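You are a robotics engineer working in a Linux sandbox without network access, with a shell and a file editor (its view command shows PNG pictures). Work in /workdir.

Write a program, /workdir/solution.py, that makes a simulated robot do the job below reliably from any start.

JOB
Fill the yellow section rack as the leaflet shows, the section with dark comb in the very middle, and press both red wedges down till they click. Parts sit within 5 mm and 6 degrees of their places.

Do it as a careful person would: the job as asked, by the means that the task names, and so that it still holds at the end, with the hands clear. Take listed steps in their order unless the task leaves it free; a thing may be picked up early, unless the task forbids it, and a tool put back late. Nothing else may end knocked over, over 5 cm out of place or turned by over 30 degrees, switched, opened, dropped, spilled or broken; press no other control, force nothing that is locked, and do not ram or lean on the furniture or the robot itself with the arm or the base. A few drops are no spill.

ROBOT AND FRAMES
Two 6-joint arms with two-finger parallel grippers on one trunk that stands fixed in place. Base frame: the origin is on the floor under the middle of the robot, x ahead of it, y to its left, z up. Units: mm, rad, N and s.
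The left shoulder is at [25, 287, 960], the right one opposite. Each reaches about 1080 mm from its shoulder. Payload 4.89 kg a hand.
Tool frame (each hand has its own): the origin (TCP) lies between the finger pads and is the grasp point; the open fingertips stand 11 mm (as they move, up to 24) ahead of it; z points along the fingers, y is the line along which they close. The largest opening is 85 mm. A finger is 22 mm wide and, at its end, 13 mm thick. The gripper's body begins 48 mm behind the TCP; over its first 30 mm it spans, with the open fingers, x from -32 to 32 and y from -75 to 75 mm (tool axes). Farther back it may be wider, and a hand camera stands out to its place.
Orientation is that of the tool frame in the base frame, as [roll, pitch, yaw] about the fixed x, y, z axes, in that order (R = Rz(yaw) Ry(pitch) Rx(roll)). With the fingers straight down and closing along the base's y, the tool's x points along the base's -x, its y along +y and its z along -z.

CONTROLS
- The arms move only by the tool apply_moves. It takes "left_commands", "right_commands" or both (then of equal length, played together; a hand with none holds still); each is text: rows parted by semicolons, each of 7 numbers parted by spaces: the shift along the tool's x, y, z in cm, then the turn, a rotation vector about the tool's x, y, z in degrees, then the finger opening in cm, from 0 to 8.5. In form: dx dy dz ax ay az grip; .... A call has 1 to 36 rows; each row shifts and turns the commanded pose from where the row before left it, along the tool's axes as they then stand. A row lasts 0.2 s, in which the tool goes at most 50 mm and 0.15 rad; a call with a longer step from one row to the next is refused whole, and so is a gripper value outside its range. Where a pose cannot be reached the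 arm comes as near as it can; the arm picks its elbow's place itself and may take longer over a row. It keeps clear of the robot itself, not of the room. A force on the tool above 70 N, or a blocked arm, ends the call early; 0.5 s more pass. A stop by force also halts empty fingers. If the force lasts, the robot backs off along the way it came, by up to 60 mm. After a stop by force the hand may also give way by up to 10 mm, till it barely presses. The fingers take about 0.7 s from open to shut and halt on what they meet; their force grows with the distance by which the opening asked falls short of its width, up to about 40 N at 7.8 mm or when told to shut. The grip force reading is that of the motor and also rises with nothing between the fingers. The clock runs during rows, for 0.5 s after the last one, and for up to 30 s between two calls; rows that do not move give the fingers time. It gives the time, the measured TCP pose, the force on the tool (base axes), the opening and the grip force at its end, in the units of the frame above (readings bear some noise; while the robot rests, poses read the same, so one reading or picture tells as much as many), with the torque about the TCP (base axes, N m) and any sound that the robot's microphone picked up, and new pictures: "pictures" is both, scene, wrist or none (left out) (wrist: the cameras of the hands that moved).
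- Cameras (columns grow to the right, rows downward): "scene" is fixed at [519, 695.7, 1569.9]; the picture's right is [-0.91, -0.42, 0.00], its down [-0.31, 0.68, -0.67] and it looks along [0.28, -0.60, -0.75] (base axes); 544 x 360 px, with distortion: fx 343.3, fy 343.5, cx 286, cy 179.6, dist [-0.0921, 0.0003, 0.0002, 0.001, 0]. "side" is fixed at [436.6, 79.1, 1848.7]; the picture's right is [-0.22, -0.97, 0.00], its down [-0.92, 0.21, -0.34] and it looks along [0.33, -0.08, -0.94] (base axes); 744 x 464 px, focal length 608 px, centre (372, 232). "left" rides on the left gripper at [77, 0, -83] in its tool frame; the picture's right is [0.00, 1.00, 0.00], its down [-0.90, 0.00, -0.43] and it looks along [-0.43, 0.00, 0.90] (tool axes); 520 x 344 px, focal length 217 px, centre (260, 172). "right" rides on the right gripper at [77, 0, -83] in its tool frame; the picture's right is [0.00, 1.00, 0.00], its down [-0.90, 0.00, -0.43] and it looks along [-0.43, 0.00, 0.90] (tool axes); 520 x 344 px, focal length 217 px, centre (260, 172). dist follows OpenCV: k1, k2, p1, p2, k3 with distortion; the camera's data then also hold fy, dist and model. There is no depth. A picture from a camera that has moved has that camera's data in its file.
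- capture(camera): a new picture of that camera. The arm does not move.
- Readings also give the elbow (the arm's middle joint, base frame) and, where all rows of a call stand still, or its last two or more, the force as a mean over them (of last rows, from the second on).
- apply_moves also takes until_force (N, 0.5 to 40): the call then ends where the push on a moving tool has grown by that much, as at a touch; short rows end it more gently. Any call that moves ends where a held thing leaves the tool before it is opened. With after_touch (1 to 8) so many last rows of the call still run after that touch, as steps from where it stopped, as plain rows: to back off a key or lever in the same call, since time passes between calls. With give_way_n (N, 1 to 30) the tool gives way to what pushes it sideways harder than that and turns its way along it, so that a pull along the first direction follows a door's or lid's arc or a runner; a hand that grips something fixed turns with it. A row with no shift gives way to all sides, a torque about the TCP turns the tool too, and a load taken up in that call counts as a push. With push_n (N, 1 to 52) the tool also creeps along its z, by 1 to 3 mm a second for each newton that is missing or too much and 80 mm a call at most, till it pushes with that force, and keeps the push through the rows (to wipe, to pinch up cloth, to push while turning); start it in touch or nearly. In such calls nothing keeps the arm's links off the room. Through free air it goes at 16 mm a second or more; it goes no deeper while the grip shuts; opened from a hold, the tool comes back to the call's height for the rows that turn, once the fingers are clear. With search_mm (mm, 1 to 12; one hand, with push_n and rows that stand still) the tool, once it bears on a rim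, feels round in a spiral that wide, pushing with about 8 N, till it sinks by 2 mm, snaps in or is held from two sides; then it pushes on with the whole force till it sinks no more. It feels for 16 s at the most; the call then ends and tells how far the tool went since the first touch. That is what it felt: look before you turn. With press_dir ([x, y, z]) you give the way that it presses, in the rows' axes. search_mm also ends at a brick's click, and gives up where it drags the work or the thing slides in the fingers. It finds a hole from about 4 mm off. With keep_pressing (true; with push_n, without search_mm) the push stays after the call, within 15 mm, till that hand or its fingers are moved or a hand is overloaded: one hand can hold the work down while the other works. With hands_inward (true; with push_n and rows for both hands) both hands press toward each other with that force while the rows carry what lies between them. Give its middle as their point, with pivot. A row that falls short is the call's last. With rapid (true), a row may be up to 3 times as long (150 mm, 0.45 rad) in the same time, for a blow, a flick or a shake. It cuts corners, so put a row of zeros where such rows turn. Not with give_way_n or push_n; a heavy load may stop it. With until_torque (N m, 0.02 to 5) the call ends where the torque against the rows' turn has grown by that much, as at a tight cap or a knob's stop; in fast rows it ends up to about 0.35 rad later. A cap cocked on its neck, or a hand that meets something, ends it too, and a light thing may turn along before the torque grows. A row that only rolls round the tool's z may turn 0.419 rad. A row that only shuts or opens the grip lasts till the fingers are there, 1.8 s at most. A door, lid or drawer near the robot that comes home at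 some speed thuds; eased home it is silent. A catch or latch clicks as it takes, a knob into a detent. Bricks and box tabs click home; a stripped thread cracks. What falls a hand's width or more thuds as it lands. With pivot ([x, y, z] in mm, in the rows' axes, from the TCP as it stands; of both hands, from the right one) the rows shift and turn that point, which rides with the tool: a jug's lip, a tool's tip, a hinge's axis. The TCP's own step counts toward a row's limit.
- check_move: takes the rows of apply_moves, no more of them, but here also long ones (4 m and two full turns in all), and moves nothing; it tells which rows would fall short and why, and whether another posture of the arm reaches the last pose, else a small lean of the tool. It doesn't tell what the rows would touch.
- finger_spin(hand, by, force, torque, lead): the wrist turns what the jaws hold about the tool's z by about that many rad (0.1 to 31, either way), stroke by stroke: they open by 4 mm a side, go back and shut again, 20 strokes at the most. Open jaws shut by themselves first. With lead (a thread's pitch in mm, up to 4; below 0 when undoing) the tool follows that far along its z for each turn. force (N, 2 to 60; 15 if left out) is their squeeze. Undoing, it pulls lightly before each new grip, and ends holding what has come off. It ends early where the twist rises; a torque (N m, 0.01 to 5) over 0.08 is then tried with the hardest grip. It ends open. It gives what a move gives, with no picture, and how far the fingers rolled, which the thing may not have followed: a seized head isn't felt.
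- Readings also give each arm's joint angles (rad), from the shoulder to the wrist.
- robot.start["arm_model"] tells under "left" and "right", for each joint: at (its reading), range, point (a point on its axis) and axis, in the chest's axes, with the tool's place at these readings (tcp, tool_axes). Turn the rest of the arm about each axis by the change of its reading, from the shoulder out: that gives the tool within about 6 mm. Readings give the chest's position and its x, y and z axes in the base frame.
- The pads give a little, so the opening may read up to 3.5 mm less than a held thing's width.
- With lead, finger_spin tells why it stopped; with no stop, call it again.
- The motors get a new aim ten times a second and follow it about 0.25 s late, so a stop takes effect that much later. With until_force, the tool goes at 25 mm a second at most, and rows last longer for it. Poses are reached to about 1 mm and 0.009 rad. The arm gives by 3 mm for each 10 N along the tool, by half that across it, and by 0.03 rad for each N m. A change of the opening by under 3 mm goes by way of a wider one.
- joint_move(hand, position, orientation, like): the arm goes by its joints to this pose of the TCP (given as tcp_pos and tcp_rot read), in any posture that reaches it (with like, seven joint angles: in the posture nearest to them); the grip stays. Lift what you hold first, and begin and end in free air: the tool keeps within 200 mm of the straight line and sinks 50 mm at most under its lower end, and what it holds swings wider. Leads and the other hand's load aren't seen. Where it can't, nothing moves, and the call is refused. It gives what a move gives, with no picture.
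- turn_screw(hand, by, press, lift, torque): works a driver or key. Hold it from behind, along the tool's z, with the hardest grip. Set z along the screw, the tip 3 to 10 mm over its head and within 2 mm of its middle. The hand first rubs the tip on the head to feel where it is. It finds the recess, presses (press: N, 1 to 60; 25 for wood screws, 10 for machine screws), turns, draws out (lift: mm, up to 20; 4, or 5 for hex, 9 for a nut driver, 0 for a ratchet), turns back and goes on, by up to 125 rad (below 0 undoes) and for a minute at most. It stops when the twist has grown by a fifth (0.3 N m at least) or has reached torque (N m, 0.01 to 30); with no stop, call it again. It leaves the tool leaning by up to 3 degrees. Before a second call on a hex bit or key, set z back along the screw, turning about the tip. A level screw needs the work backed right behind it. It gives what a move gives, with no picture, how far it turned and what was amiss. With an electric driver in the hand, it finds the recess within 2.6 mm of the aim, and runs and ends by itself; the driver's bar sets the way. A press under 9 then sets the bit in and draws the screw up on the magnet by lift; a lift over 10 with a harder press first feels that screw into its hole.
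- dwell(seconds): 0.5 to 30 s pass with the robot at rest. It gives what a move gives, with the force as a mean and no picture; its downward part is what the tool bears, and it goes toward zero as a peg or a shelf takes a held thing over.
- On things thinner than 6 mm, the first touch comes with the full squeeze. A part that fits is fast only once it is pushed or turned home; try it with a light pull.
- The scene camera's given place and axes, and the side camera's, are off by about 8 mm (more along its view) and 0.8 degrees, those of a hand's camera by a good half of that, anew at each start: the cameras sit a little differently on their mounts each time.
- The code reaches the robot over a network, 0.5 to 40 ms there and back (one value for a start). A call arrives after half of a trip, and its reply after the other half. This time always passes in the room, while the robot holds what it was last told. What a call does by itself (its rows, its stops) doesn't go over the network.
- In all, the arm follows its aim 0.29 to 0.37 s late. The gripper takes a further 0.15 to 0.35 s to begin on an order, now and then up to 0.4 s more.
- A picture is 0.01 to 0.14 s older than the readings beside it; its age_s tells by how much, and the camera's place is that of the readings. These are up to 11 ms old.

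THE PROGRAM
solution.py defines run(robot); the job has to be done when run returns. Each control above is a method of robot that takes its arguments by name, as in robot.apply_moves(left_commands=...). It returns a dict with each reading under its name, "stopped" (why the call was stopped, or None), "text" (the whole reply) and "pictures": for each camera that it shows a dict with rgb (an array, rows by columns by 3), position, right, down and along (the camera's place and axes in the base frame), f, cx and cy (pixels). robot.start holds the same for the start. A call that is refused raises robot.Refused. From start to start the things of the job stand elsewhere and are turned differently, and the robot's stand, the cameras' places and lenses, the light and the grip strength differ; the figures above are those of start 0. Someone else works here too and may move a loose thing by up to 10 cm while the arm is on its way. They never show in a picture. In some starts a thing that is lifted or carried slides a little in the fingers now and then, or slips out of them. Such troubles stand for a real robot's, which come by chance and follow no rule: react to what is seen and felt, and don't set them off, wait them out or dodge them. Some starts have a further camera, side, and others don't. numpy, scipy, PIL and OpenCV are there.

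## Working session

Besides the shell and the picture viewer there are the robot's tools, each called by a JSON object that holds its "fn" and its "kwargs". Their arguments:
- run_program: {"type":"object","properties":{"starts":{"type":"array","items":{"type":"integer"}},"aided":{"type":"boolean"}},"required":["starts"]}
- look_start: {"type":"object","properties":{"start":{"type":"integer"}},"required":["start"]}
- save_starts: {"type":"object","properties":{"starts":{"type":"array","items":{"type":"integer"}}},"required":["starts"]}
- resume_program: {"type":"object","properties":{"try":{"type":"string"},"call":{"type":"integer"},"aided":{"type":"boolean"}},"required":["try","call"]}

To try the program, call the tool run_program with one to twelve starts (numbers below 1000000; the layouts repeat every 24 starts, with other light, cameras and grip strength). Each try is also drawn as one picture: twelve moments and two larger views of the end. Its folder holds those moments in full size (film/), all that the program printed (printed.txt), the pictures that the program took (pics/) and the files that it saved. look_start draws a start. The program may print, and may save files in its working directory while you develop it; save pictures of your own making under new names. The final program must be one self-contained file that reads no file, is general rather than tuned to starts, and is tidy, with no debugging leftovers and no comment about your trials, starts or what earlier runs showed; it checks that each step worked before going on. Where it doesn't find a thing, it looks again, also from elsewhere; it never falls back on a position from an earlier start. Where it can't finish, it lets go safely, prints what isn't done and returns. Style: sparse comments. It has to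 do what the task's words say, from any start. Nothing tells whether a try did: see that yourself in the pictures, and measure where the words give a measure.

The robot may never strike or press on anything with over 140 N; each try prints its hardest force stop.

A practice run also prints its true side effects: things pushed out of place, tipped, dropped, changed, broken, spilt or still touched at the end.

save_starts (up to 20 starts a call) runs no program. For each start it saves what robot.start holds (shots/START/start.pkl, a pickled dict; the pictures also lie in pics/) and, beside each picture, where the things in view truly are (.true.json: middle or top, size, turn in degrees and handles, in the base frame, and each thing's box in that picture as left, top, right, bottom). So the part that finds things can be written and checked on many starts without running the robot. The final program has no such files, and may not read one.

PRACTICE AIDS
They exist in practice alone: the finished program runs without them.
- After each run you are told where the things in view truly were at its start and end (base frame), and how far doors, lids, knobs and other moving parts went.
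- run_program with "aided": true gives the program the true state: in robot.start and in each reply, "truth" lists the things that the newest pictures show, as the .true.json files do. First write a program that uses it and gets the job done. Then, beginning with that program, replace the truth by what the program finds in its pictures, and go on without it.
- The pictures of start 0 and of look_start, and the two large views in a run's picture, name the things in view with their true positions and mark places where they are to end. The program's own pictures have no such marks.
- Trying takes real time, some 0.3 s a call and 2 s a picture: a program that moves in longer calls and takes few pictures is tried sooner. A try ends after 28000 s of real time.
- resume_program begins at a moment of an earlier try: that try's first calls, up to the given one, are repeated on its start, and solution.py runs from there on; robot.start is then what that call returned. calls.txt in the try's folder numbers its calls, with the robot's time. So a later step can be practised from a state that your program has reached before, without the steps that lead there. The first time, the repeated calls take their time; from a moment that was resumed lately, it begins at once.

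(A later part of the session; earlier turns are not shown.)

```bash
cd /workdir; cat src/a_core.py src/b_vision.py
```

```text
"""Fill the section rack: three rows of sections, two separators, the follower board, two wedges."""
import itertools

import cv2
import numpy as np
from scipy.spatial.transform import Rotation

TABLE = 740.0
UP = np.array([0.0, 0.0, 1.0])


class Trouble(Exception):
    """A step did not go as planned."""


class Slipped(Trouble):
    """The thing has left the fingers."""


class GivenUp(Exception):
    """The job cannot be finished."""


# ---------------------------------------------------------------- geometry

def frame(at=(0, 0, 0), turn=(0, 0, 0)):
    """A 4x4 pose from a position and a rotation vector in degrees."""
    pose = np.eye(4)
    pose[:3, :3] = Rotation.from_rotvec(np.radians(turn)).as_matrix()
    pose[:3, 3] = at
    return pose


def tool(at, heading=180.0, pitch=0.0):
    """Fingers down, the camera toward `heading`; a positive pitch raises the camera."""
    return frame(at, (0, 0, heading)) @ frame(turn=(180, 0, 0)) @ frame(turn=(0, pitch, 0))


def inv(pose):
    return np.linalg.inv(pose)


def carry(pose, points):
    return np.asarray(points, float) @ pose[:3, :3].T + pose[:3, 3]


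def turn_of(pose):
    return np.degrees(Rotation.from_matrix(pose[:3, :3]).as_rotvec())


def yaw_of(pose):
    return np.degrees(np.arctan2(pose[1, 0], pose[0, 0]))


def tilt_of(pose):
    return np.degrees(np.arccos(np.clip(pose[2, 2], -1, 1)))


def shifted(pose, by):
    return frame(by) @ pose


def norm(vector):
    return float(np.linalg.norm(vector))


def box(xs, ys, zs):
    return np.sort(np.array([xs, ys, zs], float), axis=1).T


def ring(points):
    return list(zip(points, points[1:] + points[:1]))


def rectangle(xs, ys, z=0):
    return ring([(xs[0], ys[0], z), (xs[1], ys[0], z), (xs[1], ys[1], z), (xs[0], ys[1], z)])


def blocked(origin, points, solids):
    """Which lines of sight pass through one of the (pose, boxes) solids."""
    hit = np.zeros(len(points), bool)
    for pose, boxes in solids:
        eye = carry(inv(pose), origin)
        rays = carry(inv(pose), points) - eye
        scale = 1 / np.where(abs(rays) < 1e-9, 1e-9, rays)
        for low, high in boxes:
            a, b = (low + 0.3 - eye) * scale, (high - 0.3 - eye) * scale
            enter, leave = np.minimum(a, b).max(1), np.maximum(a, b).min(1)
            hit |= (enter < leave) & (enter < 1) & (leave > 0)
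    return hit
# ---------------------------------------------------------------- shapes
# Each shape has its origin in the middle of its top, x across it and y along it.

class Shape:
    """The outline runs counter-clockwise round the top; `tint` is a colour mix in which that stands out."""

    def __init__(self, name, size, top, tint, outline, others, boxes, spacing):
        self.name, self.size, self.top = name, np.array(size, float), top
        self.tint = np.array(tint, np.float32) / norm(tint)
        self.grip_width, self.kind = size[0], self
        self.outline, self.boxes = np.array(outline, float), boxes
        self.points, self.tangents = self.sample(outline + others, spacing)
        self.on_outline = np.arange(len(self.points)) < len(self.sample(outline, spacing)[0])

    @staticmethod
    def sample(edges, spacing):
        points, tangents = [], []
        for a, b in np.array(edges, float):
            length = norm(b - a)
            count = max(1, int(length / spacing))
            points += [a + (b - a) * (1 + (length - 2) * (i + 0.5) / count) / length for i in range(count)]
            tangents += [(b - a) / length] * count
        return np.array(points), np.array(tangents)


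def uprights(x, y, low, high):
    return [((a * x, b * y, low), (a * x, b * y, high)) for a in (-1, 1) for b in (-1, 1)]


def section_shape():
    half = [(23.5, -54), (23.5, -40), (20.7, -40), (20.7, 40), (23.5, 40), (23.5, 54)]
    outline = ring([(x, y, 0) for x, y in half] + [(-x, -y, 0) for x, y in half])
    others = uprights(23.5, 54, -108, 0) + [((-23.5, y, -108), (23.5, y, -108)) for y in (-54, 54)]
    boxes = [box((-20.7, 20.7), (-54, 54), (-3, 0)), box((-2, 2), (-54, 54), (-108, 0)),
             box((-23.5, 23.5), (51, 54), (-108, 0)), box((-23.5, 23.5), (-54, -51), (-108, 0))]
    return Shape('section', (47, 108, 108), TABLE + 108, (1, 0.5, 0.5), outline, others, boxes, 3)


def flat_section_shape():
    """A section that lies on its face, with its notched bars across x."""
    outline = []
    for side, way in ((54, 1), (51, -1)):
        half = [(side, y, z) for y, z in ((-side, 0), (-40, 0), (-40, -2.8), (40, -2.8), (40, 0), (side, 0))]
        outline += ring((half + [(-x, -y, z) for x, y, z in half])[::way])
    others = uprights(54, 54, -47, 0) + [((-54, y, -47), (54, y, -47)) for y in (-54, 54)]
    boxes = [box((-54, 54), (-54, 54), (-44, -2.8))] + [box((-54, 54), (s * 51, s * 54), (-47, 0)) for s in (-1, 1)]
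    return Shape('fallen section', (108, 108, 47), TABLE + 47, (1, 0.7, 0.7), outline, others, boxes, 3)


def board_shape(name, thick, long, high, top, tint):
    x, y = thick / 2, long / 2
    others = uprights(x, y, -high, 0) + rectangle((-x, x), (-y, y), -high)
    return Shape(name, (thick, long, high), top, tint, rectangle((-x, x), (-y, y)), others,
                 [box((-x, x), (-y, y), (-high, 0))], 4)


def wedge_shape():
    others = rectangle((-5.5, 5.5), (-23, 23), -24.5) + uprights(5.5, 23, -24.5, 0) + uprights(5.3, 14.8, -74, -24.5)
    others += [((a * 5.3, b * 14.8, -74), (a * 2.3, b * 11.3, -96)) for a in (-1, 1) for b in (-1, 1)]
    others += rectangle((-2.3, 2.3), (-11.3, 11.3), -96)
    boxes = [box((-5.5, 5.5), (-23, 23), (-24.5, 0)), box((-5.3, 5.3), (-14.8, 14.8), (-74, -23)),
             box((-2.3, 2.3), (-11.3, 11.3), (-96, -73))]
    return Shape('wedge', (11, 46, 96), TABLE + 102, (1, -0.7, 0), rectangle((-5.5, 5.5), (-23, 23)), others, boxes, 2)


def flat_wedge_shape():
    """A wedge that lies on its face, with its head toward x."""
    half = [(-48, -11.3, -3.2), (-26, -14.8, 0), (23.5, -14.8, 0), (23.5, -23, 0), (48, -23, 0)]
    outline = ring(half + [(x, -y, z) for x, y, z in half[::-1]])
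    others = [((*a[:2], -11 - a[2]), (*b[:2], -11 - b[2])) for a, b in outline]
    boxes = [box((23.5, 48), (-23, 23), (-11, 0)), box((-26, 24), (-14.8, 14.8), (-11, 0)),
             box((-48, -25), (-11.3, 11.3), (-7.8, -3.2))]
    return Shape('fallen wedge', (96, 46, 11), TABLE + 11, WEDGE.tint, outline, others, boxes, 2)


def rack_shape():
    outline = rectangle((-101.5, 101.5), (-175.5, 175.5)) + rectangle((89.5, -89.5), (-163.5, 163.5))
    boxes = [box((s * 89.5, s * 101.5), (-175.5, 175.5), (-98, 0)) for s in (-1, 1)]
    boxes += [box((-101.5, 101.5), (s * 163.5, s * 175.5), (-98, 0)) for s in (-1, 1)]
    others = []
    for y in (-106.5, -63.5, 63.5, 106.5):
        others += rectangle((-89.5, -78), (y - 6, y + 6))[:3]
        boxes.append(box((-90, -78), (y - 6, y + 6), (-98, 0)))
    return Shape('rack', (203, 351, 98), TABLE + 98, (0.6, 0.5, -1), outline, others, boxes, 4)


SECTION, WEDGE, RACK = section_shape(), wedge_shape(), rack_shape()
SEPARATOR = board_shape('separator', 3, 337, 89, TABLE + 95, (1, -0.2, 0))
FOLLOWER = board_shape('follower board', 12, 323, 90, TABLE + 96, (1, 0.5, 0))
BLOCK = board_shape('wedge block', 50, 60, 50, TABLE + 50, (1, 0, 0))
FLAT_SECTION, FLAT_WEDGE = flat_section_shape(), flat_wedge_shape()
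FLAT_SECTION.kind, FLAT_WEDGE.kind = SECTION, WEDGE
SECTION.grip_width, FLAT_SECTION.grip_width, WEDGE.grip_width, FLAT_WEDGE.grip_width = 43, 3, 46, 46

# How far a fit may move a thing: along and about its own x, y, z, in mm and degrees.
STANDING = (30, 30, 0, 0, 0, 10)
LEANING = (30, 30, 0, 0, 2, 10)
FALLEN = (30, 30, 8, 6, 6, 10)


class Thing:
    def __init__(self, shape, pose):
        self.shape, self.pose, self.home = shape, pose, pose
        self.support, self.seen = 0.0, 0
        self.dark = False
        self.seat = None

    @property
    def at(self):
        return self.pose[:3, 3]

    @property
    def fallen(self):
        return self.shape.kind is not self.shape

    def solid(self):
        return self.pose, self.shape.boxes


# ---------------------------------------------------------------- vision

class View:
    """A picture of a hand's camera, with the grippers masked out."""

    def __init__(self, picture, hand, hands):
        self.hand, self.f = hand, picture['f']
        self.centre = np.array([picture['cx'], picture['cy']]) - 0.5
        self.image = cv2.GaussianBlur(np.asarray(picture['rgb'], np.float32), (0, 0), 0.6)
        u, _, v = np.linalg.svd(np.array([picture['right'], picture['down'], picture['along']], float).T)
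        self.given = frame(picture['position'])
        self.given[:3, :3] = u @ v
        self.grippers = [(shifted(h.pose, -h.bias), gripper_boxes(h.opening, camera=h is not hand)) for h in hands]
        self.mask()

    def mask(self):
        height, width = self.image.shape[:2]
        pixels = np.stack(np.meshgrid(np.arange(1.5, width, 4), np.arange(1.5, height, 4)), -1)
        rays = np.dstack([(pixels - self.centre) / self.f, np.ones(pixels.shape[:2])]).reshape(-1, 3)
        camera = self.given @ self.hand.mount
        covered = blocked(camera[:3, 3], carry(camera, rays * 900), self.grippers).reshape(pixels.shape[:2])
        self.clear = cv2.resize((~covered).astype(np.float32), (width, height), interpolation=cv2.INTER_NEAREST)
        self.clear = cv2.erode(self.clear, np.ones((5, 5)), borderType=cv2.BORDER_CONSTANT, borderValue=0)

    @property
    def camera(self):
        return shifted(self.given @ self.hand.mount, self.hand.bias)

    def project(self, points):
        local = carry(inv(self.camera), points)
        pixels = self.centre + self.f * local[..., :2] / np.maximum(local[..., 2:], 1)
        return np.where(local[..., 2:] > 20, pixels, -99), local

    def read(self, image, pixels):
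        maps = np.clip(pixels, -99, 9999).astype(np.float32)
        return cv2.remap(image, maps[..., 0], maps[..., 1], cv2.INTER_LINEAR)

    def shows(self, points, solids):
        pixels, _ = self.project(points)
        shown = self.read(self.clear, pixels[None])[0] > 0.9
        shown[shown] = ~blocked(self.camera[:3, 3], points[shown], solids)
        return shown

    def colours(self, points, solids):
        shown = self.shows(points, solids)
        return self.read(self.image, self.project(points)[0][None])[0][shown]

    def edges(self, thing, solids, radius):
        """Looks for each edge point of a thing along its normal; also counts the points in view."""
        points = carry(thing.pose, thing.shape.points)
        pixels, _ = self.project(points)
        along = self.project(points + thing.shape.tangents @ thing.pose[:3, :3].T)[0] - pixels
        scale = np.linalg.norm(along, axis=1)
        index = np.flatnonzero(self.shows(points, solids) & (scale > 0.25))
        if not len(index):
            return index, pixels[index], pixels[index], 0
        pixels, along = pixels[index], along[index] / scale[index, None]
        normals = along[:, ::-1] * (1, -1)
        steps = np.arange(-radius - 1.5, radius + 1.6, 0.5)
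        line = pixels[:, None] + steps[:, None] * normals[:, None]
        profile = sum(self.read(self.image, line + k * along[:, None]) for k in (-1.5, 0, 1.5)) / 3
        change = profile[:, 4:] - profile[:, :-4]
        slope = np.linalg.norm(change, axis=2)
        before, here, after, steps = slope[:, :-2], slope[:, 1:-1], slope[:, 2:], steps[3:-3]
        peaks = (here >= before) & (here > after) & (here > 9)
        inverse = thing.shape.on_outline[index, None] & (change[:, 1:-1] @ thing.shape.tint < 0)
        merit = peaks * np.sqrt(here) * np.exp(-0.5 * (steps / radius) ** 2) * np.where(inverse, 0.2, 1)
        if radius > 3:
            peaks &= ~inverse
            merit *= peaks
        best = np.arange(len(index)), merit.argmax(1)
        bend = np.minimum(before[best] - 2 * here[best] + after[best], -1e-6)
        offset = steps[best[1]] + 0.25 * (before[best] - after[best]) / bend
        found = peaks.any(1)
        return index[found], (pixels + offset[:, None] * normals)[found], normals[found], len(index)


def residuals(view, thing, index, pixels, normals):
    """Misses in pixels, and their slopes for the thing's pose and the camera's."""
    body = thing.shape.points[index]
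    now, local = view.project(carry(thing.pose, body))
    flat = local[:, :2] / local[:, 2:]
    slope = np.column_stack([normals, -(normals * flat).sum(1)]) * view.f / local[:, 2:]
    own = slope @ (view.camera[:3, :3].T @ thing.pose[:3, :3])
    return (((pixels - now) * normals).sum(1), np.hstack([own, np.radians(np.cross(body, own))]),
            np.hstack([-slope, np.radians(np.cross(slope, local))]))


def fit(freedom, views, others=(), radii=(6, 4, 2.5, 1.5), mounts=()):
    """Moves things ({thing: freedom}), and the mounts of some hands' cameras, onto the edges in the views."""
    things = list(freedom)
    slots = {item: slice(6 * i, 6 * i + 6) for i, item in enumerate(things + list(mounts))}
    spread = np.concatenate([freedom[t] for t in things] + [(3, 3, 6, 0.4, 0.4, 0.4)] * len(mounts))
    prior = np.diag(1 / np.maximum(spread, 1e-5) ** 2)
    moved = np.zeros(len(spread))
    for radius in radii:
        solids = [t.solid() for t in things] + [t.solid() for t in others if t not in freedom]
        matches = [(v, t, v.edges(t, solids, radius)) for v in views for t in things]
        for _ in range(3):
            matrix, vector = prior.copy(), -prior @ moved
            for view, thing, (index, pixels, normals, _) in matches:
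                if not len(index):
                    continue
                miss, by_thing, by_camera = residuals(view, thing, index, pixels, normals)
                rows = np.zeros((len(index), len(spread)))
                rows[:, slots[thing]] = by_thing
                if view.hand in slots:
                    rows[:, slots[view.hand]] = by_camera
                weight = 1 / (1 + (miss / max(0.35, radius / 5)) ** 2)
                matrix += rows.T @ (rows * weight[:, None])
                vector += rows.T @ (miss * weight)
            step = np.linalg.solve(matrix, vector)
            moved += step
            for thing in things:
                thing.pose = thing.pose @ frame(*step[slots[thing]].reshape(2, 3))
            for hand in mounts:
                hand.mount = hand.mount @ frame(*step[slots[hand]].reshape(2, 3))
    for thing in things:
        own = [(v, m) for v, t, m in matches if t is thing]
        thing.seen = sum(m[3] for _, m in own)
        hits = sum((abs(residuals(v, thing, *m[:3])[0]) < 0.6 + 0.4 * v.f / norm(v.camera[:3, 3] - thing.at)).sum()
                   for v, m in own if len(m[0]))
        thing.support = hits / max(thing.seen, 20)


def along(distances):
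    return [frame((0, sign * distance, 0)) for distance in distances for sign in (1, -1)]


def best_fit(thing, guesses, freedom, views, others, enough, radii=(5, 3.5, 2.5, 1.5), favour=0.08):
    """Fits a thing from where it is thought to be and, unless that is good enough, from guesses around."""
    start, results = thing.pose, []
    for guess in [np.eye(4)] + guesses:
        thing.pose = start @ guess
        fit({thing: freedom}, views, others, radii)
        results.append((thing.support + favour * (not results), thing.support, thing.seen, thing.pose))
        if thing.support > enough:
            break
    _, thing.support, thing.seen, thing.pose = max(results, key=lambda result: result[0])
    note('  fits', [round(r[1], 2) for r in results], thing.seen, inv(start) @ thing.pose)


def search(outline, tint, views, plane, span, angles, count=1, solids=(), grain=2.0):
    """Best places of a flat outline in the xy plane of `plane`, as (score, pose)."""
    margin = np.linalg.norm(outline, axis=2).max() + 4
    xs, ys = (np.arange(-s - margin, s + margin, grain) for s in span)
    grid = carry(plane, np.stack(np.meshgrid(xs, ys, 0, indexing='ij'), -1)[:, :, 0])
    field, cover = np.zeros(grid.shape[:2] + (2,), np.float32), np.zeros(grid.shape[:2], np.float32)
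    for view in views:
        pixels, local = view.project(grid)
        shown = view.read(view.clear, pixels) * (local[..., 2] < 520)
        if solids:
            shown *= ~blocked(view.camera[:3, 3], grid.reshape(-1, 3), solids).reshape(shown.shape)
        flat = cv2.GaussianBlur(view.read(view.image @ tint, pixels), (0, 0), 0.8)
        slope = np.dstack(np.gradient(flat))
        field += slope * (shown / np.sqrt((slope ** 2).sum(2) + 16))[..., None]
        cover += shown
    field /= np.maximum(cover, 1)[..., None]
    points, tangents = Shape.sample(outline, grain)
    across = abs(tangents[:, 0]) > 0.7
    inward = np.cross(UP, tangents) * np.where(across, 0.35 / across.sum(), 0.65 / (~across).sum())[:, None]
    half = int(margin / grain)
    best, best_angle = np.zeros(cover.shape, np.float32), np.zeros(cover.shape)
    for angle in angles:
        turn = frame(turn=(0, 0, angle))
        cells = np.round(carry(turn, points)[:, :2] / grain).astype(int) + half
        kernel = np.zeros((2 * half + 1, 2 * half + 1, 2), np.float32)
        np.add.at(kernel, tuple(cells.T), carry(turn, inward)[:, :2])
        score = sum(cv2.filter2D(field[..., k], -1, kernel[..., k], borderType=cv2.BORDER_CONSTANT) for k in (0, 1))
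        best_angle[score > best] = angle
        best = np.maximum(best, score)
    best[abs(xs) > span[0]] = 0
    best[:, abs(ys) > span[1]] = 0
    places = []
    for _ in range(count):
        i, j = np.unravel_index(best.argmax(), best.shape)
        places.append((float(best[i, j]), plane @ frame((xs[i], ys[j], 0), (0, 0, best_angle[i, j]))))
        near = abs(carry(inv(places[-1][1]), grid))
        best[(near[..., 0] < 14) & (near[..., 1] < 1.6 * outline[..., 1].max())] = 0
    return places
```

```bash
cd /workdir; cat src/c_hand.py src/d_scene.py
```

```text
# ---------------------------------------------------------------- hands

HOME = tool((0, 0, 0))


def fingertip(opening):
    """How far the fingertips stand ahead of the TCP."""
    return float(np.interp(opening, [0, 12, 41, 60, 85], [24.2, 24.2, 22.3, 19, 11]))


def gripper_boxes(opening, camera=True):
    half, tip = opening / 2, fingertip(opening)
    boxes = [box((-32, 32), (-42, 42), (-250, -57))] + [box((32, 92), (-48, 48), (-125, -80))] * camera
    for s in (-1, 1):
        boxes += [box((-11.5, 11.5), (s * (half - 1), s * (half + 13)), (tip - 40, tip)),
                  box((-18, 18), (s * max(half - 6, 0), s * (half + 22)), (-70, tip - 40)),
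                  box((-18, 18), (0, s * max(half + 30, 62)), (-90, tip - 64))]
    return boxes


class Hand:
    def __init__(self, robot, readings, name):
        self.robot, self.readings, self.name = robot, readings, name
        self.side = 1 if name == 'left' else -1
        self.grip = min(self.opening, 85.0)
        self.mount = np.eye(4)
        self.bias = np.zeros(3)
        self.held, self.hold, self.gripped = None, None, 0.0
        self.heard = ''
        self.base = np.array(readings['arm_model'][name]['point'][0]) + readings['chest position']

    def read(self, key):
        return np.array(self.readings[f'{self.name}_{key}'], float)

    @property
    def pose(self):
        pose = frame(self.read('tcp_pos') + self.bias)
        pose[:3, :3] = Rotation.from_euler('xyz', self.read('tcp_rot')).as_matrix()
        return pose

    @property
    def opening(self):
        return float(self.read('grip_width'))

    def wrist(self, pose):
        """Spare reach at a pose, and where the outermost wrist joint lies."""
        centre = pose[:3, 3] - 242 * pose[:3, 2] - self.base
        angle = np.arctan2(centre[1], centre[0]) + self.side * np.arcsin(134 / max(norm(centre[:2]), 135))
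        across = np.array([-np.sin(angle), np.cos(angle), 0])
        link = np.cross(pose[:3, 2], across)
        joint = centre - 100 * link / norm(link) + self.side * 134 * across
        return 817 - norm(joint), joint + self.base

    def spare(self, pose):
        return self.wrist(pose)[0]

    def raised(self, pose, height, pivot=None):
        """The pose lifted, and leant back about the pivot's long axis as far as the reach demands."""
        pivot = frame(pose[:3, 3]) if pivot is None else pivot
        for lean in np.arange(0, 25, 0.5):
            lifted = shifted(pivot @ frame(turn=(0, -lean, 0)) @ inv(pivot) @ pose, height * UP)
            if self.spare(lifted) > 9:
                break
        return lifted

    def play(self, rows, **options):
        """Runs rows of (shift, turn) in tool axes; returns why they were stopped, if so."""
        for first in range(0, len(rows), 36):
            text = '; '.join(' '.join(f'{v:.4f}' for v in (*np.divide(shift, 10), *turn, self.grip / 10))
                             for shift, turn in rows[first:first + 36])
            reply = self.robot.apply_moves(**{self.name + '_commands': text}, **options)
            self.readings.update(reply)
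            self.heard += str(reply.get('heard') or '')
            trace(self, rows, options, reply)
            if self.held and self.opening < (self.grip + self.gripped) / 2:
                raise Slipped(f'the {self.held.shape.name} left the fingers')
            if reply['stopped']:
                return reply['stopped']
        return None

    def still(self, rows=1):
        return self.play([(np.zeros(3), np.zeros(3))] * rows)

    def fingers(self, opening):
        self.grip = opening
        self.still(2)

    def route(self, targets, step, turn_step=7.0):
        """Poses along straight lines; the turn never passes the wrist's far stop."""
        poses = [self.pose]
        for target in targets:
            start = poses[-1]
            a, b = turn_of(start @ inv(HOME)), turn_of(target @ inv(HOME))
            line = target[:3, 3] - start[:3, 3]
            if norm(line) < 2 and norm(b - a) < 1 and target is not targets[-1]:
                continue
            count = int(max(1, np.ceil(norm(line) / step), np.ceil(norm(b - a) / turn_step)))
            poses += [frame(start[:3, 3] + line * k, a + (b - a) * k) @ HOME
                      for k in np.arange(1, count + 1) / count]
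        return poses

    def move(self, *targets, step=40.0, **options):
        for goals in (targets, targets[-1:]):
            poses = self.route(goals, step)
            steps = [inv(a) @ b for a, b in zip(poses, poses[1:])]
            rows = [(s[:3, 3], turn_of(s)) for s in steps]
            if options:
                return self.play(rows, **options)
            stopped = self.play(rows + [(np.zeros(3), np.zeros(3))])
            miss = norm((self.pose - targets[-1])[:3, 3])
            if stopped or not 6 < miss < 30:
                break
        if stopped or miss > 15:
            raise Trouble(f'the {self.name} hand did not get to its place ({stopped or "fell short"})')
        return None

    def shift(self, by, step=2.0, **options):
        """A shift in base axes that leaves the commanded orientation alone."""
        count = int(max(1, np.ceil(norm(by) / step)))
        return self.play([(self.pose[:3, :3].T @ by / count, np.zeros(3))] * count, **options)

    def aim(self, point, target, axes=np.eye(3), within=(0.6, 0.6, 0.8), tries=5):
        """Brings a point given in tool axes onto a target, by shifts alone."""
        for _ in range(tries):
            miss = axes.T @ (target - carry(self.pose, point))
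            if (abs(miss) <= within).all():
                return
            self.shift(axes @ np.where(abs(miss) > np.divide(within, 2), miss, 0), step=2.0)

    def align(self, target, within=0.4):
        for _ in range(3):
            miss = turn_of(inv(self.pose) @ target)
            if abs(miss).max() <= within:
                return
            count = int(np.ceil(norm(miss)))
            self.play([(np.zeros(3), miss / count)] * count)

    def clicked(self):
        return 'snap' in self.heard or 'click' in self.heard

    def load(self):
        """Force and torque on the resting tool."""
        self.still(4)
        return self.read('mean force'), self.read('moment')
# ---------------------------------------------------------------- the leaflet
# Places are given in the rack's frame: x toward its far wall, z up from its rim.

SECTION_TOP = 18.0
WEDGE_TOP = 24.5


class Slot:
    """A place in the rack. A row of sections is filled from its `toward` end, and `rank` counts from there."""

    def __init__(self, name, shape, at, toward=0, rank=0, dark=False):
        self.name, self.shape, self.at, self.seat = name, shape, np.array(at, float), frame(at)
        self.toward, self.rank, self.dark = toward, rank, dark
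        self.thing, self.carrier = None, None
        self.clicked = shape is not WEDGE
        self.tries = 0


def leaflet():
    slots = []
    rows = ((65.2, 1, SEPARATOR, 38.9), (13.1, -1, SEPARATOR, -13.55), (-39.4, 1, FOLLOWER, -70.3))
    for row, (x, toward, board, board_x) in enumerate(rows, 1):
        for rank, y in enumerate((109.1, 0.7, -108.6)):
            slots.append(Slot(f'section {rank + 1} of row {row}', SECTION, (x, toward * y, SECTION_TOP),
                              toward, rank, dark=(row, rank) == (2, 1)))
        slots.append(Slot(f'{board.name} after row {row}', board, (board_x, 0, board.size[2] - 90)))
    return slots + [Slot(f'{side} wedge', WEDGE, (-83.6, y, WEDGE_TOP)) for side, y in (('left', 85), ('right', -85))]


# ---------------------------------------------------------------- what is where

STOCK = {SECTION: 9, FOLLOWER: 1, SEPARATOR: 2, WEDGE: 2}
LEAST_SCORE = {SECTION: 0.6, FOLLOWER: 0.6, SEPARATOR: 0.33, WEDGE: 0.7, RACK: 0.35}
LEAST_SUPPORT = {SECTION: 0.6, FOLLOWER: 0.5, SEPARATOR: 0.5, WEDGE: 0.45, RACK: 0.6,
                 FLAT_SECTION: 0.79, FLAT_WEDGE: 0.75}
ANGLES = {SECTION: np.arange(-90, 90, 4), WEDGE: np.arange(-90, 90, 6), RACK: np.arange(-36, 37, 1.5),
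          FOLLOWER: np.arange(-36, 37, 0.8), SEPARATOR: np.arange(-36, 37, 0.6),
          FLAT_SECTION: np.arange(-45, 45, 3), FLAT_WEDGE: np.arange(-180, 180, 5)}
BOARDS = (SEPARATOR, FOLLOWER)


def block_under(wedge):
    return Thing(BLOCK, shifted(wedge.pose, (BLOCK.top - wedge.at[2]) * UP))


class Scene:
    def __init__(self, robot):
        self.robot, self.readings = robot, dict(robot.start)
        self.hands = [Hand(robot, self.readings, name) for name in ('left', 'right')]
        self.rack = None
        self.slots, self.loose, self.blocks = leaflet(), [], []
        self.surveys, self.wary = 0, False

    @property
    def placed(self):
        return [slot.thing for slot in self.slots if slot.thing]

    def other(self, hand):
        return self.hands[hand is self.hands[0]]

    def free_hands(self):
        hands = [hand for hand in self.hands if not hand.held]
        if not hands:
            raise Trouble('no hand is free')
        return hands

    def things(self):
        for thing in self.placed:
            thing.pose = self.rack.pose @ thing.seat
        held = [hand for hand in self.hands if hand.held]
        for hand in held:
            hand.held.pose = hand.pose @ hand.hold
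        return [self.rack] + self.loose + self.placed + [hand.held for hand in held]

    def local(self, pose):
        return inv(self.rack.pose) @ pose

    # ------------------------------------------------------------ getting about

    def park(self, hand):
        rest = tool((560, hand.side * 380, 1050))
        if norm(hand.pose[:3, 3] - rest[:3, 3]) < 30:
            return
        if hand.held:
            rest[:3, :3] = (frame(turn=(0, 0, 180 - yaw_of(hand.pose))) @ hand.pose)[:3, :3]
            hand.move(hand.raised(hand.pose, 30), rest, step=30)
        else:
            self.travel(hand, rest)

    def travel(self, hand, target):
        """Moves an empty hand above everything on the table, nearer to the trunk if a turn needs the reach."""
        height = max([TABLE + (275 if self.wary else 175)] + [t.at[2] + 45 for t in self.loose])
        ends = [hand.raised(pose, max(height - pose[2, 3], 0)) for pose in (hand.pose, target)]
        for pull in (0, 40, 80, 120):
            way = [ends[0], *(shifted(end, (-pull, 0, 0)) for end in ends), ends[1], target]
            if min(map(hand.spare, hand.route(way, 40)[1:])) > 2:
                break
        hand.move(*way)

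    def look(self, hand, pose=None):
        if pose is not None:
            self.travel(hand, pose)
        picture = self.robot.capture(camera=hand.name)['pictures'][hand.name]
        record(self, hand, picture)
        return View(picture, hand, self.hands)

    def round_of_views(self, hand, calibrating, aside=0):
        s, (x, y) = hand.side, self.rack.at[:2]
        x, y = min(x, 780), np.clip(y, -60, 100)
        poses = [tool((790, s * 350, 990), s * 270, 10)]
        if calibrating:
            poses += [tool((x, y + s * 40, 950), s * 270, 10), tool((x + 10, y, 930), 180, 15)]
        poses += [tool((x, y + s * 20, 940), s * 90, 10), tool((860, s * 100, 950), s * 90),
                  tool((790, s * 250, 1000), s * 90, 10)]
        return [self.look(hand, hand.raised(shifted(pose, (-abs(aside), s * aside / 2, 0)), 0)) for pose in poses]

    def side_view(self, hand, x=0.0):
        """A look at the rack's inside from the front, clear of a board that is held at x."""
        hand.grip = 85
        post = self.rack.pose @ tool((min(-120, x - 65), hand.side * 155, 160), 180 - hand.side * 20, -45)
        return self.look(hand, post if norm((hand.pose - post)[:3, 3]) > 10 else None)

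    def rack_views(self):
        hand = self.free_hands()[0]
        self.park(self.other(hand))
        views = [self.side_view(hand)]
        for y in (70, -70):
            views.append(self.look(hand, hand.raised(self.rack.pose @ tool((25, hand.side * y, 105), 180, 8), 0)))
        return views

    # ------------------------------------------------------------ things on the table

    def calibrate(self, hand):
        """Finds the rack and, from several views of it, how the hand's camera really sits."""
        self.park(self.other(hand))
        for attempt in range(4):
            views = [self.look(hand, tool((700 - 30 * attempt, hand.side * (300 - 90 * attempt), 1040)))]
            score, pose = search(RACK.outline, RACK.tint, views, frame((760, 0, RACK.top)), (180, 220),
                                 ANGLES[RACK], grain=3)[0]
            if score < LEAST_SCORE[RACK]:
                continue
            self.rack = Thing(RACK, pose)
            views += self.round_of_views(hand, True)
            hand.mount = np.eye(4)
            fit({self.rack: STANDING}, views, radii=(12, 9, 7, 5, 3), mounts=[hand])
            for view in views:
                view.mask()
            fit({self.rack: STANDING}, views, radii=(2, 1.5), mounts=[hand])
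            note('calibrated', hand.name, self.rack, hand.mount)
            if self.rack.support > 0.85 - 0.04 * attempt:
                return views
        raise Trouble('the rack was not found')

    def survey(self):
        left, right = self.hands
        views = self.calibrate(right)
        by_right = self.rack.at
        self.take_stock(views, (SECTION,))
        more = self.calibrate(left)
        if norm(self.rack.at - by_right) < 4:
            right.bias = self.rack.at - by_right
        self.take_stock(views + more)
        self.find_dark_comb(views + more)
        self.blocks = [block_under(t) for t in self.loose if t.shape is WEDGE]

    def resurvey(self):
        """Looks for all the loose things anew."""
        views, aside = [], (0, 60, -60)[self.surveys % 3]
        self.surveys += 1
        for hand in self.hands:
            self.park(self.other(hand))
            hand.grip = 85
            views.append(self.look(hand, tool((690 - aside / 2, hand.side * (280 + aside), 1040))))
            views += self.round_of_views(hand, False, aside)
        known, self.loose = self.loose, []
        self.find_rack(views[-5:])
        for thing in known:
            if thing.shape in BOARDS and self.confirm(thing, views) and self.vacant(thing):
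                self.loose.append(thing)
        self.take_stock(views)
        self.find_fallen(views)
        self.find_dark_comb(views)

    def vacant(self, thing):
        """Whether a thing at this place would be clear of all the others."""
        line = carry(thing.pose, [(0, k * thing.shape.size[1], 0) for k in (-0.4, -0.2, 0, 0.2, 0.4)])
        for other in self.things():
            reach = other.shape.size[:2] / 2 + (thing.shape.size[0] / 2 - 3, 0)
            if other is not thing and (abs(carry(inv(other.pose), line)[:, :2]) < np.maximum(reach, 8)).all(1).any():
                return False
        return True

    def confirm(self, thing, views, radii=(6, 4, 2.5, 1.5)):
        before, others = thing.pose, self.things()
        freedom = LEANING if thing.shape is SEPARATOR else STANDING
        if thing.shape is WEDGE:
            others.append(block_under(thing))
        fit({thing: freedom}, views, others, radii)
        if thing.shape in BOARDS and len(views) == 1:
            thing.pose = thing.pose @ frame((0, (inv(thing.pose) @ before)[1, 3], 0))
        elif thing.shape in BOARDS and thing.support > 0.35:
            best_fit(thing, along(range(10, 71, 10)), freedom, views, others, 0.8, radii, favour=0.01)
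        thing.pose = frame((*thing.at[:2], before[2, 3]), (0, 0, (yaw_of(thing.pose) + 90) % 180 - 90))
        note('confirm', len(views), thing)
        return thing.support > LEAST_SUPPORT[thing.shape]

    def candidates(self, shape, views, centre, span, count):
        angles = ANGLES[shape]
        for board in self.loose:
            if shape is SEPARATOR and board.shape is FOLLOWER:
                angles = yaw_of(board.pose) + np.arange(-2, 2.1, 0.5)
        places = search(shape.outline, shape.tint, views, frame(centre), span, angles, count,
                        grain=2 if shape in (SECTION, FOLLOWER, RACK) else 1.5)
        note('candidates', shape.name, [round(score, 2) for score, _ in places])
        return [pose for score, pose in places if score > LEAST_SCORE[shape]]

    def missing(self, kind):
        return STOCK[kind] - sum(t.shape.kind is kind for t in self.loose + self.placed)

    def take_stock(self, views, shapes=tuple(STOCK)):
        for shape in shapes:
            missing = self.missing(shape)
            span = (200, 220) if shape in BOARDS else (240, 640)
            tops = (shape.top, TABLE + shape.size[2]) if shape is WEDGE else (shape.top,)
            for pose in self.candidates(shape, views, (820, 0, shape.top), span, STOCK[shape] + 5) if missing else ():
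                things = [Thing(shape, shifted(pose, (top - shape.top) * UP)) for top in tops]
                things = [t for t in things if missing and self.vacant(t) and self.confirm(t, views, (4, 2.5, 1.5))]
                if things:
                    self.loose.append(max(things, key=lambda t: t.support))
                    missing -= 1

    def confirm_fallen(self, thing, views):
        others = self.things()
        fit({thing: STANDING}, views, others, (4, 2.5))
        tilts = [frame(turn=(x, y, 0)) for x, y in ((12, 0), (-12, 0), (0, 12), (0, -12))]
        best_fit(thing, tilts, FALLEN, views, others, 0.8, (7, 5, 4, 2.5, 1.5), favour=0)
        if thing.shape is FLAT_SECTION:
            best_fit(thing, [frame(turn=(0, 0, 90))], FALLEN, views, others, 1, (2.5, 1.5), favour=0)
        note('fallen', thing)
        return thing.support > LEAST_SUPPORT[thing.shape] and thing.seen > 200

    def find_fallen(self, views):
        """Looks for missing things that lie on the table, or at some height in or on the rack."""
        levels = [((820, 0, TABLE + height), (260, 660)) for height in (0, 20)]
        levels += [(self.rack.at + (SECTION_TOP - depth) * UP, (130, 220)) for depth in range(0, 109, 18)]
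        for shape in filter(lambda shape: self.missing(shape.kind), (FLAT_SECTION, FLAT_WEDGE)):
            places = []
            for level, span in levels:
                plane = frame(level + shape.size[2] * UP)
                places += search(shape.outline, shape.tint, views, plane, span, ANGLES[shape], 3)
            for _, pose in sorted(places, key=lambda place: -place[0])[:12]:
                thing = Thing(shape, pose)
                known = any(t.shape.kind is shape.kind and norm(t.at - thing.at) < 50 for t in self.loose)
                if self.missing(shape.kind) and not known and self.confirm_fallen(thing, views):
                    self.loose.append(thing)

    def find_on_top(self):
        """Looks from high up for a missing section that stands on the rack's sections."""
        self.loose = [t for t in self.loose if t.at[2] < RACK.top + 100]
        if any(hand.held for hand in self.hands) or not self.missing(SECTION):
            return False
        hand, right = self.hands
        self.park(right)
        hand.grip = 85
        views = [self.look(hand, hand.raised(self.rack.pose @ tool((0, y, 220), 180, 8), 0)) for y in (90, -90)]
        for pose in self.candidates(SECTION, views, self.rack.at + (SECTION_TOP + 108) * UP, (110, 190), 2):
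            section = Thing(SECTION, pose)
            if self.confirm(section, views):
                section.dark = not any(t.dark for t in self.loose + self.placed)
                self.loose.append(section)
                return True
        return False

    def comb_shade(self, section, views):
        points = carry(section.pose, [(x, y, z) for x in (-2.5, 2.5) for y in range(-36, 37, 8)
                                      for z in range(-88, -20, 6)])
        solids = [t.solid() for t in self.things()]
        colours = [np.zeros((0, 3))]
        for view in views:
            sight = carry(inv(section.pose), view.camera[:3, 3]) + (0, 0, 54)
            if abs(sight[0]) > 0.3 * norm(sight):
                colours.append(view.colours(points, solids))
        colours = np.vstack(colours)
        if len(colours) < 10:
            return np.nan
        red, green, _ = np.median(colours, 0)
        return green * green / max(red, 1)

    def face_view(self, section, attempt):
        hand = self.hands[bool(section.at[1] < 0)]
        self.park(self.other(hand))
        back, inward, pitch = ((50, 0, -30), (20, 70, -20), (80, -20, -40))[attempt % 3]
        spot = carry(section.pose, (-back, -hand.side * inward, 100))
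        spot[1] = np.clip(spot[1], -380, 500)
        hand.grip = 85
        return self.look(hand, hand.raised(tool(spot, np.clip(yaw_of(section.pose), -40, 40) + 180, pitch), 0))

    def find_dark_comb(self, views):
        """Marks the section whose comb is clearly darker than the others'."""
        sections = [t for t in self.loose if t.shape is SECTION]
        if any(t.dark for t in self.placed + self.loose) or len(sections) < 2:
            return
        looks = np.zeros(len(sections), int)
        for _ in range(7):
            shades = np.array([self.comb_shade(t, views) for t in sections])
            note('shades', np.round(shades, 1))
            order = np.argsort(shades)
            hidden = np.flatnonzero(np.isnan(shades) & (looks < 2))
            if not len(hidden) and shades[order[0]] < min(0.75 * shades[order[1]], 0.6 * np.nanmedian(shades)):
                sections[order[0]].dark = True
                return
            doubtful = hidden[0] if len(hidden) else min(order[:2], key=lambda i: looks[i])
            views = views + [self.face_view(sections[doubtful], looks[doubtful])]
            looks[doubtful] += 1

    def relocate(self, thing, views):
        """Confirms a thing where it was, or else searches around there."""
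        before = thing.pose
        if self.confirm(thing, views) and norm(thing.at - before[:3, 3]) < 12:
            return True
        for thing.pose in self.candidates(thing.shape, views, before[:3, 3], (130, 130), 5):
            if (thing is self.rack or self.vacant(thing)) and self.confirm(thing, views):
                return True
        thing.pose = before
        return False

    def find_rack(self, views):
        """Measures the rack; returns False if a hand had to go and look for it from elsewhere."""
        if self.relocate(self.rack, views):
            return True
        for looker in self.free_hands():
            self.park(self.other(looker))
            looker.grip = 85
            for back, aside, height in ((40, 110, 1030), (90, 190, 1060)):
                spot = (self.rack.at[0] - back, self.rack.at[1] + looker.side * aside, height)
                if self.relocate(self.rack, [self.look(looker, looker.raised(tool(spot), 0))]):
                    return False
        raise Trouble('the rack was not found')

    # ------------------------------------------------------------ things in the rack

    def measure(self, slot, views):
        """Finds how a part stands in the rack; returns whether it was made out."""
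        others, thing, shape = self.things(), slot.thing, slot.shape
        if shape is SECTION:
            freedom = (3, 3, 3, 2, 2, 3)
            guesses = [frame((x, y, 0)) for x in (0, -9) for y in (6, -6, 14, -14)]
            guesses += [frame((0, -2 * turn, abs(turn)), (turn, 0, 0)) for turn in (5, -5)]
        elif shape is WEDGE:
            freedom = (3, 3, 6, 2, 2, 3)
            guesses = [frame((0, 0, z)) for z in (10, 25, 45)]
        else:
            freedom = (1, 2, 10, 3, 0.3, 0.3)
            guesses = [frame((0, 0, 3 * abs(turn)), (turn, 0, 0)) for turn in (3, -3, 8, -8, 15, -15)]
            guesses += [frame((0, 0, z)) for z in (20, 40)]
        last = inv(slot.seat) @ thing.seat
        best_fit(thing, [], freedom, views, others, 0)
        if thing.seen > 50 and (thing.support < 0.8 or last[2, 3] > 3):
            thing.pose = self.rack.pose @ slot.seat
            best_fit(thing, [last] + guesses + self.strays(slot, views), freedom, views, others, 0.9)
        found = thing.seen > 50 and thing.support > 0.65
        if found:
            thing.seat = self.local(thing.pose)
        note('seated' if found else 'UNSEEN', shape.name, round(thing.support, 2), thing.seen, thing.seat)
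        return found

    def strays(self, slot, views):
        """Unexplained outlines of sections near a section's place, in its frame."""
        if slot.shape is not SECTION:
            return []
        plane = self.rack.pose @ slot.seat
        places = search(SECTION.outline, SECTION.tint, views, plane, (70, 70), np.arange(-40, 41, 4), 4)
        return [inv(plane) @ pose for score, pose in places if score > 0.4 and
                not any((abs(carry(inv(t.pose), pose[:3, 3])[:2]) < (40, 95)).all()
                        for t in self.placed if t is not slot.thing and t.shape is SECTION)]

    def shut_in(self, slot):
        """Whether a later part stands in front of this place."""
        return any(other.thing and other.at[0] < slot.at[0] - 5 for other in self.slots)

    def check_rack(self):
        views = self.rack_views()
        if not self.find_rack(views):
            views = self.rack_views()
            self.find_rack(views)
        for slot in self.slots:
            if slot.thing and not (slot.shape is SEPARATOR and self.shut_in(slot)):
                self.measure(slot, views)
        return views

    def offsets(self, slot):
        """How far the two ends of a part's top are from where they belong."""
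        ends = np.outer((-0.5, 0.5), (0, slot.shape.size[1], 0))
        return carry(slot.thing.seat, ends) - carry(slot.seat, ends)

    def fault(self, slot):
        if not slot.thing:
            return 'missing'
        across, along, up = self.offsets(slot).T
        if abs(across).max() > 8 or up.max() > (50 if slot.shape is SECTION else 85):
            return 'out of place'
        if up.max() > (10 if slot.shape is WEDGE else 4) or not slot.clicked:
            return 'not down'
        if slot.shape is SECTION and slot.rank < 2 and -slot.toward * along.mean() > 3.5:
            return 'off to the side'
        return None
```

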